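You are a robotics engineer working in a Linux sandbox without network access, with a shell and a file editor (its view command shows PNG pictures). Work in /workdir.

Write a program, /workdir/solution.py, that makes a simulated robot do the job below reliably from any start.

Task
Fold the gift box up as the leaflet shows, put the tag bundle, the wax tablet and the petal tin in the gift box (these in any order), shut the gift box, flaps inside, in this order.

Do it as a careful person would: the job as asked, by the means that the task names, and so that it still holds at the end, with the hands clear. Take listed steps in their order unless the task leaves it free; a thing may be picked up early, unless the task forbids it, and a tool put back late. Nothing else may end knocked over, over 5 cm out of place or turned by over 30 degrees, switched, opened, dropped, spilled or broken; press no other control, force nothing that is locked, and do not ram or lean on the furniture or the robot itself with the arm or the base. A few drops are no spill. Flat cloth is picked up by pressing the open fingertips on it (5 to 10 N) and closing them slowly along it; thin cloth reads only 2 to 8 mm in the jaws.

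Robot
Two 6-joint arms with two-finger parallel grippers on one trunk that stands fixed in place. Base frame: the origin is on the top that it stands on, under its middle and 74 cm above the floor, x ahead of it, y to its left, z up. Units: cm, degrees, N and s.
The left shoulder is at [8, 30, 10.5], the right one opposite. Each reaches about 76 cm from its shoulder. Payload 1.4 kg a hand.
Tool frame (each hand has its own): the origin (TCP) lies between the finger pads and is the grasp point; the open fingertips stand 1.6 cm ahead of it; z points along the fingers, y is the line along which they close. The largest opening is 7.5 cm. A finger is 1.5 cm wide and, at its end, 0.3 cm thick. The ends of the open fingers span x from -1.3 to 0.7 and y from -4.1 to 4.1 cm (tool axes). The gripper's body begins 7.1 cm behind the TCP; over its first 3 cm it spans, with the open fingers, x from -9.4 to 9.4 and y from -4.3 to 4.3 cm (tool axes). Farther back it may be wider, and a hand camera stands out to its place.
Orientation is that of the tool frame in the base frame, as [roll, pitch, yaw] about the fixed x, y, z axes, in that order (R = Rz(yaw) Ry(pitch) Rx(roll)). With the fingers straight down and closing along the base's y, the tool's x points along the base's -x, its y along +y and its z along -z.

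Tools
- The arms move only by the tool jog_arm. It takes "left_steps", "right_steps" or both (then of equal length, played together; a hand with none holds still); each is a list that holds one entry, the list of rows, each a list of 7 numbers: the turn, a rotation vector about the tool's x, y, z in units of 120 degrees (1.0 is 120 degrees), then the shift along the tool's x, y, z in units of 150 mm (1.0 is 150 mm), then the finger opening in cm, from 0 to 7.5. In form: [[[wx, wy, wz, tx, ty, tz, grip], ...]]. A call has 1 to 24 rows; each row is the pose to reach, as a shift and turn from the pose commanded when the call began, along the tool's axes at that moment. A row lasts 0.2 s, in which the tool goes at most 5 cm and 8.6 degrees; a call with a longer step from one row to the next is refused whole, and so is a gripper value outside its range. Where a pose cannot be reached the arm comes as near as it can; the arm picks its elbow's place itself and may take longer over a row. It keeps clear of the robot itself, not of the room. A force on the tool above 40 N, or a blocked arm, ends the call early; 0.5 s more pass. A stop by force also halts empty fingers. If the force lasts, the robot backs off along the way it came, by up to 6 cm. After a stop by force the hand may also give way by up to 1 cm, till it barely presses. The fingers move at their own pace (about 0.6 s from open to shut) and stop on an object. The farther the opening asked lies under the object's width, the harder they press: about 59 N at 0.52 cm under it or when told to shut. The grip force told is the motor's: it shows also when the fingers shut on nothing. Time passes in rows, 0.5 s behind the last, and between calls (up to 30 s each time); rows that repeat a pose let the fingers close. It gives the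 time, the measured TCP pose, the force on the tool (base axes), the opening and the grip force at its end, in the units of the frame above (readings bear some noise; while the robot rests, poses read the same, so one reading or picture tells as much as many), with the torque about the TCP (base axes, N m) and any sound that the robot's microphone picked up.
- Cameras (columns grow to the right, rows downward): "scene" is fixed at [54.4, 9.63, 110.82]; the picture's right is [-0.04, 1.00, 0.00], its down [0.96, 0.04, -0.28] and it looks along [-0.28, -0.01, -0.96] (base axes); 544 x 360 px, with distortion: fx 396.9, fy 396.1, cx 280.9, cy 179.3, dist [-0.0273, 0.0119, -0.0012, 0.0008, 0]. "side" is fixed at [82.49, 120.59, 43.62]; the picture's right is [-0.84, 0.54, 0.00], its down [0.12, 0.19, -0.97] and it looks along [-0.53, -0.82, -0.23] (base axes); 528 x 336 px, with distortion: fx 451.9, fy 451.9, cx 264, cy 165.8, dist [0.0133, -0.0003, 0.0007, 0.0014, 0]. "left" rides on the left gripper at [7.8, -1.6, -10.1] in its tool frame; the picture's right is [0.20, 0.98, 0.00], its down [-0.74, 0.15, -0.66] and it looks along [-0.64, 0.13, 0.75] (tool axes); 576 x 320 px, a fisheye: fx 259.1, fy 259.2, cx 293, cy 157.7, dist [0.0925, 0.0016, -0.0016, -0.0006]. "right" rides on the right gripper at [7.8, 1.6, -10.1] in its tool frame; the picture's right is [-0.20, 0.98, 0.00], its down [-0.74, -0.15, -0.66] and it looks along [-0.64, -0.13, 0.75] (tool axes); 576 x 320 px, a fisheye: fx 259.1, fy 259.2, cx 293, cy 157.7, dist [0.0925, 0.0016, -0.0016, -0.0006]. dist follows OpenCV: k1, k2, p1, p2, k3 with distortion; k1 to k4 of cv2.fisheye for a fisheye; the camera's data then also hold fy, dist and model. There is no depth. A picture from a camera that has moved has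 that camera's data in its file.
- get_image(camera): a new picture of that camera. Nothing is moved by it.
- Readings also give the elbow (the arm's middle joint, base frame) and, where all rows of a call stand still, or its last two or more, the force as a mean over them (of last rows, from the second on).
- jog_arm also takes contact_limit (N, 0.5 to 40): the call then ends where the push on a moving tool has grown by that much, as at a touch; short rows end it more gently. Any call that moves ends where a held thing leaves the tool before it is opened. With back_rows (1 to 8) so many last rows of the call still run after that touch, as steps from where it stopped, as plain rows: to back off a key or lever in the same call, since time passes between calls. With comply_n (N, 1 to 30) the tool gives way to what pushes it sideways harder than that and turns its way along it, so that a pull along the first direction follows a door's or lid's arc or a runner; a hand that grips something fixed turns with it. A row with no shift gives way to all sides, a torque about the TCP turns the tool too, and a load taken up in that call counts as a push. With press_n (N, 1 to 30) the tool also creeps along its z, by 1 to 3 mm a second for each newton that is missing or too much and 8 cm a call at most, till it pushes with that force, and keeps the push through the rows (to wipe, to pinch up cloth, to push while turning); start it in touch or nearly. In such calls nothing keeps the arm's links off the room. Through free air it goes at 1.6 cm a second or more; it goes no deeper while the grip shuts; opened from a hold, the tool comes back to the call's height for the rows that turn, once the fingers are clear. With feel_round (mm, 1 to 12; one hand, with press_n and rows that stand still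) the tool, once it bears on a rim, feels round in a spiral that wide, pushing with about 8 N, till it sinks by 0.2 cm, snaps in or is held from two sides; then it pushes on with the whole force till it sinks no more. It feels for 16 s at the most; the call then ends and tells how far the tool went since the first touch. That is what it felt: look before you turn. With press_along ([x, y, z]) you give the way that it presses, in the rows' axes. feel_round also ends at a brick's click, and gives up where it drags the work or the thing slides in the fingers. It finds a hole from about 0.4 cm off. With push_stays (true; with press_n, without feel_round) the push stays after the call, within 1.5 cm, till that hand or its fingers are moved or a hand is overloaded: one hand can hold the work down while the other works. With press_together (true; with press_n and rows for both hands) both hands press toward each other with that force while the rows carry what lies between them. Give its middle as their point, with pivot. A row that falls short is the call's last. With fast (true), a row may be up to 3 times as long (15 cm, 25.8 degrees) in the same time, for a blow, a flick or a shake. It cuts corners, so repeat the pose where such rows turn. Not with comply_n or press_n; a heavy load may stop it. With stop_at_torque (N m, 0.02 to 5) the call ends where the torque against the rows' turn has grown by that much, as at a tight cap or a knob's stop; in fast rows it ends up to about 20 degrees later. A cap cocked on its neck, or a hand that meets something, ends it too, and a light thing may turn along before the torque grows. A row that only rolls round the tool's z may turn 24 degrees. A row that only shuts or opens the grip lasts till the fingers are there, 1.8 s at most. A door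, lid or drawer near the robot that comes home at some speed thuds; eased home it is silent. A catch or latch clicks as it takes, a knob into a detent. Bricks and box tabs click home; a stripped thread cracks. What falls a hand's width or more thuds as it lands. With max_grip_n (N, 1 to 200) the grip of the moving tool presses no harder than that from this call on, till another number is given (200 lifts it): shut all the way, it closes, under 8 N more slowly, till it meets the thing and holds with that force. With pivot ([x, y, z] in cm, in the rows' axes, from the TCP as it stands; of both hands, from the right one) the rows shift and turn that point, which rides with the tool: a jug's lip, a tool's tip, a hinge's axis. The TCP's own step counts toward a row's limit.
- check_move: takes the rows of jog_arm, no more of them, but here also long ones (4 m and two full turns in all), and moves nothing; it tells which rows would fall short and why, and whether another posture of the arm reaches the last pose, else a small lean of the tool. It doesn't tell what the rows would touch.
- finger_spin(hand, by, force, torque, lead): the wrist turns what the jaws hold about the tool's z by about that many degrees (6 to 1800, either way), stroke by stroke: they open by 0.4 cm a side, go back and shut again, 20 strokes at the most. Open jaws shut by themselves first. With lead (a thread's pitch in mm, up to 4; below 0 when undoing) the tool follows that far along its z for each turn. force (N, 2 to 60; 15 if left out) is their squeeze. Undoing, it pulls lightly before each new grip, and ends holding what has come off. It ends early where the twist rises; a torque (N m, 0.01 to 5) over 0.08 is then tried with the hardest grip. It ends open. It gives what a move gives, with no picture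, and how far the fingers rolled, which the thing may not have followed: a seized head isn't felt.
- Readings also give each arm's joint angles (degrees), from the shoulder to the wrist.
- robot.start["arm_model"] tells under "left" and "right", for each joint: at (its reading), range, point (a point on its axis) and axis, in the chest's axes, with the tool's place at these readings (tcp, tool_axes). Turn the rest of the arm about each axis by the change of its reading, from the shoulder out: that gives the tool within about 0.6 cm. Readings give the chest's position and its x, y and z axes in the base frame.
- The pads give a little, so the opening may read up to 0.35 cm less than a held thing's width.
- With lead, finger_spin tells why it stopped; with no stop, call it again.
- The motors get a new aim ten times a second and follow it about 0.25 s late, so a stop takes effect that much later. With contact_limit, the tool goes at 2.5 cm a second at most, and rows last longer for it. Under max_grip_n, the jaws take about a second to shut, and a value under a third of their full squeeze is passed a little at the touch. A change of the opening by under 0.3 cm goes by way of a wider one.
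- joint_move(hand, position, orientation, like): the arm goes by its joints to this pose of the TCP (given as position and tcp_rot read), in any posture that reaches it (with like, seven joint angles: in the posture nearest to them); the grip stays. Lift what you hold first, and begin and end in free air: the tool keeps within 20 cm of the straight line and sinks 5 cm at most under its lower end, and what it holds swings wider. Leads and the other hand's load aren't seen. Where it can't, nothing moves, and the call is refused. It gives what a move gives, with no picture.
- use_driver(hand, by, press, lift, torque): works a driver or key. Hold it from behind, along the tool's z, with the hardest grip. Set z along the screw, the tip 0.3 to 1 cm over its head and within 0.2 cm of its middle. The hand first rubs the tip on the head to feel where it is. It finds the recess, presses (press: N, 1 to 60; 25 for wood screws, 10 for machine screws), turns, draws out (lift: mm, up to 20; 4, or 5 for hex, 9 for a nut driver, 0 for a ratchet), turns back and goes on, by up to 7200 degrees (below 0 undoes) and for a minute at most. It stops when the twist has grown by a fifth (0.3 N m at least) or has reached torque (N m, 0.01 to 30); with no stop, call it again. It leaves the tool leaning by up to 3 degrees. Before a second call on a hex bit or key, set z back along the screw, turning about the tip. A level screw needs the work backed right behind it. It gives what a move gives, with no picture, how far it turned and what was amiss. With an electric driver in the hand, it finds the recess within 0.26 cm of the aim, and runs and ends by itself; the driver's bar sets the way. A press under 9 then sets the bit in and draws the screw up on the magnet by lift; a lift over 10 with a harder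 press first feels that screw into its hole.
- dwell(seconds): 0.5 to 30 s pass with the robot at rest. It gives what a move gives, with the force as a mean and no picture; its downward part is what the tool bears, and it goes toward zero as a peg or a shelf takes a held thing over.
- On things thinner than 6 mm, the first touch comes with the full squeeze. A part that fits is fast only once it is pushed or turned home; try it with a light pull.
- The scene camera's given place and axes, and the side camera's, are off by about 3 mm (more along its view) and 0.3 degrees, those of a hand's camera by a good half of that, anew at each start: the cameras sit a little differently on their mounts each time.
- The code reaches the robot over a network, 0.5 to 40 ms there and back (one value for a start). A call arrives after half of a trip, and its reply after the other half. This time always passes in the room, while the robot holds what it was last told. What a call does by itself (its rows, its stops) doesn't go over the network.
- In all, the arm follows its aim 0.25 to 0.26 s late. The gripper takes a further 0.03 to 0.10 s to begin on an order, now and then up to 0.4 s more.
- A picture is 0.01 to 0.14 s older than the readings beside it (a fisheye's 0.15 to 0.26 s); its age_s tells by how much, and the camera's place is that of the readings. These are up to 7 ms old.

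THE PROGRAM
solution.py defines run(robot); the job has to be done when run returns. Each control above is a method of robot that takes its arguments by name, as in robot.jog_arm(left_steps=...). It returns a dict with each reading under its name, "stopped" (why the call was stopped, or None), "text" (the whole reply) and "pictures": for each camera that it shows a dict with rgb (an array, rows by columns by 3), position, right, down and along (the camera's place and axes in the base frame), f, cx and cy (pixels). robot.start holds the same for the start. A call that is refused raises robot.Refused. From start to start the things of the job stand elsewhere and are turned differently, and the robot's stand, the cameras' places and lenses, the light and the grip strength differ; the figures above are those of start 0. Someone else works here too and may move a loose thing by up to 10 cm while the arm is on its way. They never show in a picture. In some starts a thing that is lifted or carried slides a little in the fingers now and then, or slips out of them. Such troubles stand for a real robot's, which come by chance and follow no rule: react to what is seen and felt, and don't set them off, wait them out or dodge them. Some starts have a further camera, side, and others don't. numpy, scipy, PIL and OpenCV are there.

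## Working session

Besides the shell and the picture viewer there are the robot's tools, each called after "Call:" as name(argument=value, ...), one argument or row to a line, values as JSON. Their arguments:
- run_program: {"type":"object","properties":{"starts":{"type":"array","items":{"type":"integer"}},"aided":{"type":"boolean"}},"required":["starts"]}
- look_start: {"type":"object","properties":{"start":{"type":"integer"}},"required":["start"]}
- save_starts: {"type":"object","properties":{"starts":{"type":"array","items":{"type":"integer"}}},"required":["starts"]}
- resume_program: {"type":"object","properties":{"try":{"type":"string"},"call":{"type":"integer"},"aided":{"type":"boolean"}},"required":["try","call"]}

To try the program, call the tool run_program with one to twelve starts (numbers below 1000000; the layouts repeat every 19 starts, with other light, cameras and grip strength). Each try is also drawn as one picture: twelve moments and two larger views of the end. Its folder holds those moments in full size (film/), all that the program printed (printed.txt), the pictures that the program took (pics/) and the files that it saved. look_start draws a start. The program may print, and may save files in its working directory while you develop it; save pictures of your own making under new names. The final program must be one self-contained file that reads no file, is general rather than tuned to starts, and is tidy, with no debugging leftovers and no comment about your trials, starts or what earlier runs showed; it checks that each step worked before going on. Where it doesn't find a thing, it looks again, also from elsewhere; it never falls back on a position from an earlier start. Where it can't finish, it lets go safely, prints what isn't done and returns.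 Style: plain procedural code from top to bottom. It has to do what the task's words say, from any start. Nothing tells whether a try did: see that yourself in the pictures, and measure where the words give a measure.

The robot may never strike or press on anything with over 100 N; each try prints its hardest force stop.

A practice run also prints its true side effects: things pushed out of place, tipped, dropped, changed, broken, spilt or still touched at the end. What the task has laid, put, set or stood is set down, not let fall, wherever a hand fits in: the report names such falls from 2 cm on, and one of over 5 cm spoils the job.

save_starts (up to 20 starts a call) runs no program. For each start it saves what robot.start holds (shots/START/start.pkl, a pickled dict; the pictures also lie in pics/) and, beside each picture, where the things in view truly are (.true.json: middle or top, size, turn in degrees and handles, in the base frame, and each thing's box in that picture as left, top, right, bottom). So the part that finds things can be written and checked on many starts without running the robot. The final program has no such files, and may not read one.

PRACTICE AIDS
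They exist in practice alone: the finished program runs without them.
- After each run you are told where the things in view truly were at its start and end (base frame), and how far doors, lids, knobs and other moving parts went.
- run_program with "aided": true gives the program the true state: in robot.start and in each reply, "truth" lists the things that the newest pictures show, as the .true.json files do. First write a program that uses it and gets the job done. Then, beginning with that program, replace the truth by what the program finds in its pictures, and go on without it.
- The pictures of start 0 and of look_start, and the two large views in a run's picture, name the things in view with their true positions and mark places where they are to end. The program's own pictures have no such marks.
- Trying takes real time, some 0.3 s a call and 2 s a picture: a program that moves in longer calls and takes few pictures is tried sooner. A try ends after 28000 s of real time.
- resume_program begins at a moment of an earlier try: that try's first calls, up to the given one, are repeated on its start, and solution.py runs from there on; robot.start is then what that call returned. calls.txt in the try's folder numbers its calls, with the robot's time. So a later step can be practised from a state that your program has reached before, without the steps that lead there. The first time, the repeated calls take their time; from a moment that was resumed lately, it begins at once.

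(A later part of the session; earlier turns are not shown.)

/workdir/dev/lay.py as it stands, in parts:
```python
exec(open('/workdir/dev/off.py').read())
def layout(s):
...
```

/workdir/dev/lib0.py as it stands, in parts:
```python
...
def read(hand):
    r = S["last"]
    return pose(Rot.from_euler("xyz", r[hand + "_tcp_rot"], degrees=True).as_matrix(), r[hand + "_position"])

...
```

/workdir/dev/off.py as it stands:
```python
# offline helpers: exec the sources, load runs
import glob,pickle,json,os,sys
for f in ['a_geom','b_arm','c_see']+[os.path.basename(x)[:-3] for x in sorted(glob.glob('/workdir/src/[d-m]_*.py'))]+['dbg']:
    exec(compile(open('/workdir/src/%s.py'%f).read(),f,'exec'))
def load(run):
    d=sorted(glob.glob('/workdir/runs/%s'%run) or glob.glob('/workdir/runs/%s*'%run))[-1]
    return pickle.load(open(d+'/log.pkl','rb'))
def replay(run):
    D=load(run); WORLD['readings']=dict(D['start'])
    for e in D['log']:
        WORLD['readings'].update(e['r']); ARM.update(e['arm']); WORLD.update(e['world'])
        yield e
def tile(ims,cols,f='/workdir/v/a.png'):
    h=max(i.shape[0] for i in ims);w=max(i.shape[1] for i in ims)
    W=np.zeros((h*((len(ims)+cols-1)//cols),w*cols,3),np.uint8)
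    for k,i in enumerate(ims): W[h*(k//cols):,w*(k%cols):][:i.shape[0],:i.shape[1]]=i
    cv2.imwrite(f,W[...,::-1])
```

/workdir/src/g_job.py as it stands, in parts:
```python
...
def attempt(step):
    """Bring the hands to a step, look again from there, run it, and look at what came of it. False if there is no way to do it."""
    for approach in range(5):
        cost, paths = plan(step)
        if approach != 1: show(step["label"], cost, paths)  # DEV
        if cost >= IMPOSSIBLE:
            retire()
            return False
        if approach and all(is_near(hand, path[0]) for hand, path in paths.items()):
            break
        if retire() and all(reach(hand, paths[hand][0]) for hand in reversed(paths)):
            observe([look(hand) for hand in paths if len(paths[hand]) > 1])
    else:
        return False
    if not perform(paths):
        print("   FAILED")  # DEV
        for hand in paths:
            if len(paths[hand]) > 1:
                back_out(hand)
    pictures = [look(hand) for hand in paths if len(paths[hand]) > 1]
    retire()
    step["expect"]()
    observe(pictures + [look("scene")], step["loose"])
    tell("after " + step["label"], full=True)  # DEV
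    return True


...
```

```bash
cd /workdir && grep -v "resync" runs/039*/printed.txt | sed 's/FE[+-]=[0-9]* //g; s/ tip(/(/g' | cut -c1-165 | awk 'NR>8 && !/^\[4[89]/' | grep -v "^\[[0-9]*\]   [0-9]*: | " | head -100
```

```text
[264]   11: WT=97 IW=59 | l(5.6 0.1 1.8) d(0.0 0.1 0.7) F(-1 0 11) w1.87
[265]   12: FW=90 WT=88 IW=71 | l(5.6 0.1 1.9) d(-0.3 0.1 0.7) F(-1 0 8) w1.66
[266]   13: IW=73 | l(5.4 0.0 1.9) d(-0.0 -0.0 0.7) F(3 2 8) w1.61
[267]   14: S+=88 S-=88 FW=90 WT=79 IW=87 | l(5.8 0.1 1.9) d(-0.4 0.1 0.7) F(-6 6 2) w1.38
[269]   16: WT=76 IW=90 | l(5.6 0.0 1.8) d(-0.3 0.0 1.1) F(3 -1 21) w1.38
[270]   17: FW=91 WT=75 IW=92 | l(5.4 0.2 1.6) d(-0.2 0.2 1.1) F(4 -1 26) w1.38
[271]   18: WT=72 IW=98 | l(5.8 0.2 1.7) d(-0.3 0.1 1.2) F(-5 4 24) w1.22
[272]   19: WT=71 IW=100 | l(5.7 -0.0 2.0) d(-0.2 -0.1 1.4) F(3 -3 7) w1.23
[273]   20: FW=89 WT=78 IW=89 | l(5.6 -0.0 1.6) d(-0.2 -0.1 0.8) F(-1 2 6) w1.53
   [274] stopped in row 2 (left hand): the held thing left the tool; the commanded pose is now the measured one
   FAILED
[285] after lock the inner wall: BE+=83 BE-=82 S+=83 S-=82 FW=53 WT=55 IW=54 W-=1
PLAN lock the inner wall 1.72 | l az-90 dip54 cam90 fingers 1.2 | r az40 dip62 cam171 | gap 2.5
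[291]   4: FW=90 WT=50 IW=53 | l(2.6 2.0 3.0) d(-0.5 0.1 -0.4) F(9 -2 -0) w7.24
[292]   5: box(-0.2 0.1 1.6) FW=88 | l(3.2 2.2 3.7) d(-0.5 0.4 -0.2) F(1 -0 -3) w6.44
[293]   6: box(-0.4 0.2 2.3) S-=84 FW=86 IW=71 | l(4.8 2.3 2.5) d(-0.7 0.7 -1.3) F(-6 0 -0) w4.64
[294]   7: box(-0.3 0.2 2.0) S+=86 S-=86 WT=59 IW=80 | l(4.8 2.4 1.6) d(-0.4 0.8 -1.2) F(0 -1 4) w3.67
[295]   8: box(-0.3 0.2 2.2) S+=87 S-=87 FW=88 WT=69 IW=82 | l(5.3 2.4 1.4) d(-0.2 0.8 -0.5) F(-2 -1 4) w2.93
[296]   9: box(-0.3 0.2 2.2) S+=88 S-=88 WT=75 IW=86 | l(5.6 2.0 1.4) d(-0.2 0.4 -0.0) F(-6 4 -0) w2.30
[297]   10: box(-0.3 0.2 1.9) FW=89 WT=78 IW=89 | l(5.6 1.7 1.3) d(-0.3 0.0 0.2) F(-5 5 1) w1.74
[298]   11: box(-0.2 0.1 1.4) FW=90 WT=70 IW=110 | l(6.1 1.8 1.3) d(-0.1 0.1 0.1) F(-6 5 0) w0.85
[299]   12: box(-0.2 0.1 1.2) | l(5.9 1.7 1.4) d(0.1 -0.1 0.2) F(5 -2 2) w0.85
[300]   13: box(-0.1 0.1 0.9) | l(6.1 1.8 1.3) d(-0.4 0.0 0.1) F(-9 3 1) w0.85
[301]   14: IW=108 | l(5.8 1.8 1.2) d(-0.2 -0.1 0.0) F(5 -3 2) w0.99
   [302] heard: click, click
[302]   15: WT=81 IW=100 | l(5.9 2.1 0.0) d(-0.1 0.2 -0.7) F(1 -1 12) w0.97
[306]   19: IW=98 | l(5.8 2.0 0.5) d(-0.1 0.1 -0.3) F(-0 0 -4) w1.46
[308]   21: IW=100 | l(5.9 1.9 1.2) d(-0.1 0.1 0.0) F(-1 3 1) w0.88
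[316]   29: IW=98 | l(6.1 1.9 1.2) d(0.2 0.1 -0.1) F(-0 0 -4) w3.03
[324] after lock the inner wall: BE+=83 BE-=82 S+=89 S-=89 FW=89 WT=81 IW=98 W-=1
PLAN raise the back wall 1.63 | l az-90 dip75 cam90 joints 0.8 | r az-12 dip70 cam168 joints 1.2 | gap 18.4
[328]   3: box(-0.1 -0.0 0.4) IW=99 | l(5.9 0.1 1.9) d(-0.1 0.1 -0.1) F(4 -4 0) w0.87
[330]   8: box(-0.8 -0.7 -2.8) tilt88 BE+=89 BE-=89 FW=91 WT=80 IW=101 BW=88 | l(-1.8 -0.1 12.0) d(-0.5 -0.8 -0.3) F(-1 -2 12) w0.88
[332]   13: box(0.1 -0.1 1.6) tilt1 BE+=85 BE-=85 FW=90 BW=43 | l(6.0 0.2 2.0) d(0.1 0.3 0.0) F(-6 6 -1) w0.87
[333]   14: box(0.1 -0.1 1.5) WT=79 | l(5.6 -0.0 2.1) d(-0.2 0.0 0.1) F(-4 6 -1) w1.97
[334]   15: box(0.1 -0.1 1.5) | l(6.2 -0.1 7.9) d(0.4 -0.1 -0.1) F(-1 -0 -2) w1.97
[337] after raise the back wall: BE+=85 BE-=85 S+=89 S-=89 FW=89 WT=79 IW=100 W+=1 W-=1
PLAN turn a wing in inf
   rehearse [22. -4.] -85 [2.  1.8]
   rehearse [22. -4.] -40 [1.6]
PLAN move the box within reach 0.66 | r az90 dip60 cam-90 | l az-13 dip70 cam164 joints 1.5 | gap 16.6
[341]   3: IW=102 | r(5.9 -0.2 2.3) d(-0.1 -0.1 0.3) F(-5 -2 -0) w0.86
[342]   9: box(-9.0 -5.3 -95.7) WT=78 | r(5.8 -0.1 2.5) d(-0.3 0.3 0.5) F(0 3 10) w0.86
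[343]   10: box(-9.0 -5.4 -95.7) IW=101 | r(6.2 -0.6 1.8) d(0.2 -0.2 -0.2) F(1 1 1) w1.96
[344]   11: box(-9.4 -6.1 -97.3) | r(5.1 0.1 8.2) d(-0.1 0.1 0.1) F(1 1 -3) w1.96
[347] after move the box within reach: BE+=85 S+=89 FW=90 WT=78 IW=101 BW=42 W+=1
PLAN turn a wing in 1.96 | l az-20 dip45 cam-114 joints 1.2 palm 0.3 fingers 0.6 | r az-174 dip62 cam6 | gap 6.5
[354]   3: W+=19 | l(-14.5 10.7 8.4) d(-0.0 -0.0 -0.1) F(0 6 2) w0.19
[356]   9: FLAP=-3 W+=142 | l(-14.1 7.0 8.9) d(-0.1 -0.1 -0.1) F(1 4 4) w0.19
[358]   12: LID=1 FLAP=-1 W+=88 | l(-13.7 8.8 9.4) d(-0.3 -0.1 -0.2) F(-3 -4 -2) w0.19
[359]   13: W+=85 | l(-13.5 8.9 9.4) d(-0.1 -0.0 -0.2) F(-3 -4 -2) w2.00
[366] after turn a wing in: BE+=84 S+=89 FW=90 WT=78 IW=101 BW=41 FLAP=-1 W+=85
PLAN turn a wing in 1.70 | l az29 dip46 cam119 itself 1.2 palm 0.4 fingers 1.2 | r az137 dip75 cam-89 | gap 7.5
[374]   3: W-=20 | l(-14.4 -10.7 8.6) d(-0.1 0.2 0.1) F(2 -5 1) w0.21
[376]   9: box(-0.1 -0.1 0.8) BW=40 W-=142 | l(-14.3 -6.7 8.8) d(-0.1 0.0 -0.2) F(0 0 3) w0.22
[378]   12: box(-0.0 -0.1 1.1) BW=42 LID=-1 W-=89 | l(-13.7 -8.6 9.6) d(-0.0 -0.2 0.0) F(3 0 3) w0.17
[379]   13: box(-0.0 -0.1 1.1) W-=86 | l(-13.7 -8.3 9.6) d(-0.1 0.1 0.0) F(2 0 3) w2.00
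[380]   14: box(-0.1 -0.1 0.9) | l(-15.6 -8.5 13.7) d(0.1 -0.0 0.1) F(0 -2 -3) w2.00
[386] after turn a wing in: BE+=84 S+=89 FW=90 WT=78 IW=101 BW=42 FLAP=-1 W+=85
PLAN turn the flap in inf
   rehearse [22. -4.] -85 [4.1]
PLAN move the box within reach 0.40 | r az90 dip90 cam-90 | l az83 dip70 cam-100 joints 1.5 | gap 26.0
[390]   3: box(0.1 0.1 0.2) IW=103 | r(5.8 -0.0 2.1) d(0.0 0.1 0.1) F(4 -5 -1) w0.86
[391]   9: box(-0.3 0.1 -1.4) | r(5.7 -0.2 2.1) d(0.1 -0.2 0.1) F(0 -0 5) w0.86
[392]   10: box(-0.3 0.1 -1.4) IW=101 | r(5.7 0.0 2.0) d(0.1 0.1 0.0) F(0 -2 0) w1.98
[393]   11: box(-0.3 0.1 -1.4) | r(5.6 0.1 7.9) d(-0.0 0.1 -0.1) F(1 1 -3) w1.98
[396] after move the box within reach: BE+=84 S+=89 FW=90 WT=78 IW=101 BW=42 FLAP=-1 W+=85
PLAN turn the flap in 4.18 | l az64 dip38 cam-64 joints 0.0 palm 0.1 fingers 0.9 | r az-142 dip62 cam-11 | gap 3.2
[403]   3: LID=2 FLAP=15 | l(-18.4 3.9 11.9) d(0.3 -0.1 0.3) F(2 1 3) w0.19
[404]   10: BW=9 LID=0 FLAP=125 | l(-20.3 4.1 3.7) d(0.7 0.1 -0.1) F(-4 -0 1) w0.19
[406]   14: BW=36 FLAP=72 | l(-18.4 4.0 10.8) d(0.1 0.0 -0.0) F(0 -1 -2) w0.19
[407]   15: BW=29 | l(-18.4 3.9 10.8) d(0.1 -0.0 0.0) F(4 1 2) w2.01
[408]   16: BW=27 | l(-17.3 0.8 13.9) d(0.1 -0.0 0.1) F(-4 2 -2) w2.01
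[414] after turn the flap in: BE+=84 S+=89 FW=90 WT=78 IW=101 BW=27 FLAP=72 W+=85
PLAN put the tag bundle in 1.30 | r az130 dip90 cam-50 fingers 0.5 | l az85 dip70 cam-98 joints 1.5 | gap 15.9
   FAILED
[423] after put the tag bundle in: BE+=84 S+=89 FW=90 WT=78 IW=101 BW=27 FLAP=72 W+=85
PLAN put the tag bundle in 1.30 | r az130 dip90 cam-50 fingers 0.5 | l az85 dip70 cam-98 joints 1.5 | gap 15.9
[429]   12: BE-=83 | r(0.1 4.7 5.7) d(0.2 -0.3 -0.0) F(6 -4 -3) w4.73
[435] after put the tag bundle in: BE+=84 S+=89 FW=90 WT=78 IW=101 BW=27 FLAP=72 W+=85
PLAN put the wax tablet in 2.59 | r az64 dip60 cam-116 walls 1.0 fingers 0.1 load 1.3 | l az85 dip70 cam-98 joints 1.5 | gap 25.6
[443]   15: box(0.1 -0.6 -0.8) | r(0.2 -5.4 0.7) d(0.6 -0.4 -0.4) F(1 1 3) w4.34
[444]   16: box(0.1 -0.6 -0.8) | r(-0.3 -4.9 8.0) d(0.1 0.0 -0.0) F(0 2 -4) w4.34
[447] after put the wax tablet in: BE+=84 S+=89 FW=90 WT=78 IW=101 BW=26 FLAP=72 W+=85
PLAN put the petal tin in inf
   rehearse [22. -4.] 120 [0.9]
PLAN move the box within reach 1.52 | l az90 dip75 cam-90 joints 1.1 things 0.6 | r az85 dip70 cam-95 joints 1.2 | gap 6.2
[451]   3: box(-0.3 -0.1 0.6) IW=103 | l(6.1 -0.1 1.9) d(-0.0 -0.1 -0.1) F(-2 -1 1) w0.89
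[453]   9: box(-0.7 0.8 -153.1) BW=25 | l(5.6 0.1 2.0) d(-0.1 -0.0 -0.0) F(-0 -0 5) w0.89
[454]   10: box(-0.7 0.8 -153.1) IW=102 | l(6.0 0.2 1.8) d(0.3 0.0 -0.2) F(-2 -1 0) w1.99
[455]   11: box(-1.0 0.7 -152.8) | l(5.0 0.1 8.0) d(-0.5 -0.0 -0.0) F(-1 -1 -4) w1.99
[459] after move the box within reach: BE+=84 BE-=83 S+=89 S-=88 WT=77 BW=25 FLAP=72 W+=85 W-=86
PLAN put the petal tin in 0.92 | l az-32 dip90 cam148 | r az-122 dip70 cam58 joints 1.2 | gap 15.0
[471] after put the petal tin in: BE+=84 BE-=83 S+=89 S-=88 WT=77 BW=25 FLAP=72 W+=85 W-=86
PLAN shut the lid 1.04 | r az-36 dip32 cam66 | l az-180 dip55 cam90 | gap 3.4
[476]   3: box(0.8 -0.2 -1.7) BW=32 | r(-16.2 -0.0 2.9) d(-0.2 0.3 -0.2) F(-6 -2 1) | l(6.3 0.5 3.4) d(0.4 0.1 -0.4) F(5 -0 -1)
[477]   4: box(0.0 -0.1 -3.0) tilt2 BE+=86 BW=57 LID=4 | r(-10.8 0.2 8.2) d(0.7 0.6 0.3) F(-1 1 -4) | l(6.1 0.4 4.3) d(-0.6 -0.1 0.5) F(-0 1 -3)
[478]   5: box(4.1 -1.0 -7.3) tilt8 BW=54 | r(-11.6 -0.1 9.3) d(0.4 0.4 0.2) F(-2 -1 -2) w0.94 | l(1.6 1.2 4.5) d(-0.8 -0.2 0.7) F(-4 -2 1)
[479]   6: box(5.9 -1.5 -9.9) tilt7 | r(-12.2 -0.2 8.9) d(0.5 0.5 0.1) F(-3 -2 2) w2.06 | l(-0.2 1.3 4.5) d(-0.8 -0.3 0.7) F(-0 -1 1)
PLAN shut the lid inf
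```

```bash
cd /workdir && grep -A17 "PLAN put the tag" runs/039*/printed.txt | cut -c1-150 | head -20; grep -A7 "PLAN put the wax" runs/039*/printed.txt | cut -c1-150; python3 - <<'E'
exec(open('dev/off.py').read())
ims=[]
for e in replay('039'):
    if e['n']==302: print({k:v for k,v in e['r'].items() if 'click' in str(v) and k!='text'})
    for c,p in e['r'].get('pictures',{}).items():
        if 410<=e['n']<=475 and len(ims)<99: ims.append((e['n'],c,p['rgb']))
print([(n,c) for n,c,_ in ims])
sel=[i for i in ims if i[1]!='scene']; sel=[sel[k] for k in (0,3,4,5,6,8,9,10)]+[i for i in ims if i[1]=='scene'][-1:]
tile([cv2.putText(i.copy(),'%d %s'%(n,c),(5,20),0,0.6,(255,255,0),2) for n,c,i in sel],3)
E
```

```text
PLAN put the tag bundle in 1.30 | r az130 dip90 cam-50 fingers 0.5 | l az85 dip70 cam-98 joints 1.5 | gap 15.9
[417]   2: | r tip(32.4 -0.7 0.3) d(0.1 -0.1 -0.1) F(2 -1 3)
[418]   3: | r tip(32.4 -0.7 0.3) d(0.1 -0.0 -0.1) F(1 2 -2) w5.44
   FAILED
[423] after put the tag bundle in: FE+=90 FE-=90 BE+=84 S+=89 FW=90 WT=78 IW=101 BW=27 FLAP=72 W+=85
PLAN put the tag bundle in 1.30 | r az130 dip90 cam-50 fingers 0.5 | l az85 dip70 cam-98 joints 1.5 | gap 15.9
[426]   2: | r tip(32.2 -0.9 0.3) d(-0.0 -0.2 -0.1) F(1 -1 2)
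[427]   3: | r tip(32.2 -0.7 0.3) d(0.0 0.0 -0.1) F(0 -5 -0) w5.05
[429]   12: BE-=83 | r tip(0.1 4.7 5.7) d(0.2 -0.3 -0.0) F(6 -4 -3) w4.73
[430]   14: | r tip(0.1 4.8 0.6) d(0.2 -0.1 -0.1) F(-0 0 5) w4.73
[431]   15: | r tip(0.2 4.8 0.7) d(0.3 -0.2 -0.0) F(3 -4 -3) w5.32
[432]   16: | r tip(0.1 4.8 7.4) d(0.2 -0.2 -0.3) F(0 0 -4) w5.32
[435] after put the tag bundle in: FE+=90 FE-=90 BE+=84 S+=89 FW=90 WT=78 IW=101 BW=27 FLAP=72 W+=85
PLAN put the wax tablet in 2.59 | r az64 dip60 cam-116 walls 1.0 fingers 0.1 load 1.3 | l az85 dip70 cam-98 joints 1.5 | gap 25.6
[438]   2: | r tip(43.2 -7.9 0.4) d(-0.0 0.0 -0.3) F(-0 -1 2) w6.27
[439]   3: | r tip(43.3 -7.8 0.7) d(0.1 0.1 -0.0) F(4 -0 0) w3.75
[441]   12: | r tip(-0.1 -5.7 5.7) d(0.3 -0.2 -0.4) F(4 -2 -2) w3.73
[442]   14: | r tip(0.1 -5.7 1.1) d(0.5 -0.2 0.0) F(1 -1 8) w3.73
[443]   15: box(0.1 -0.6 -0.8) | r tip(0.2 -5.4 0.7) d(0.6 -0.4 -0.4) F(1 1 3) w4.34
[444]   16: box(0.1 -0.6 -0.8) | r tip(-0.3 -4.9 8.0) d(0.1 0.0 -0.0) F(0 2 -4) w4.34
PLAN put the wax tablet in 2.59 | r az64 dip60 cam-116 walls 1.0 fingers 0.1 load 1.3 | l az85 dip70 cam-98 joints 1.5 | gap 25.6
[438]   2: | r tip(43.2 -7.9 0.4) d(-0.0 0.0 -0.3) F(-0 -1 2) w6.27
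[439]   3: | r tip(43.3 -7.8 0.7) d(0.1 0.1 -0.0) F(4 -0 0) w3.75
[441]   12: | r tip(-0.1 -5.7 5.7) d(0.3 -0.2 -0.4) F(4 -2 -2) w3.73
[442]   14: | r tip(0.1 -5.7 1.1) d(0.5 -0.2 0.0) F(1 -1 8) w3.73
[443]   15: box(0.1 -0.6 -0.8) | r tip(0.2 -5.4 0.7) d(0.6 -0.4 -0.4) F(1 1 3) w4.34
[444]   16: box(0.1 -0.6 -0.8) | r tip(-0.3 -4.9 8.0) d(0.1 0.0 -0.0) F(0 2 -4) w4.34
[447] after put the wax tablet in: FE+=90 FE-=90 BE+=84 S+=89 FW=90 WT=78 IW=101 BW=26 FLAP=72 W+=85
{'heard': 'click, click'}
[(410, 'left'), (411, 'right'), (414, 'scene'), (416, 'right'), (421, 'right'), (423, 'scene'), (425, 'right'), (433, 'right'), (435, 'scene'), (437, 'right'), (445, 'right'), (447, 'scene'), (449, 'left'), (456, 'left'), (459, 'scene'), (461, 'left'), (469, 'left'), (471, 'scene'), (474, 'right'), (475, 'left')]
```

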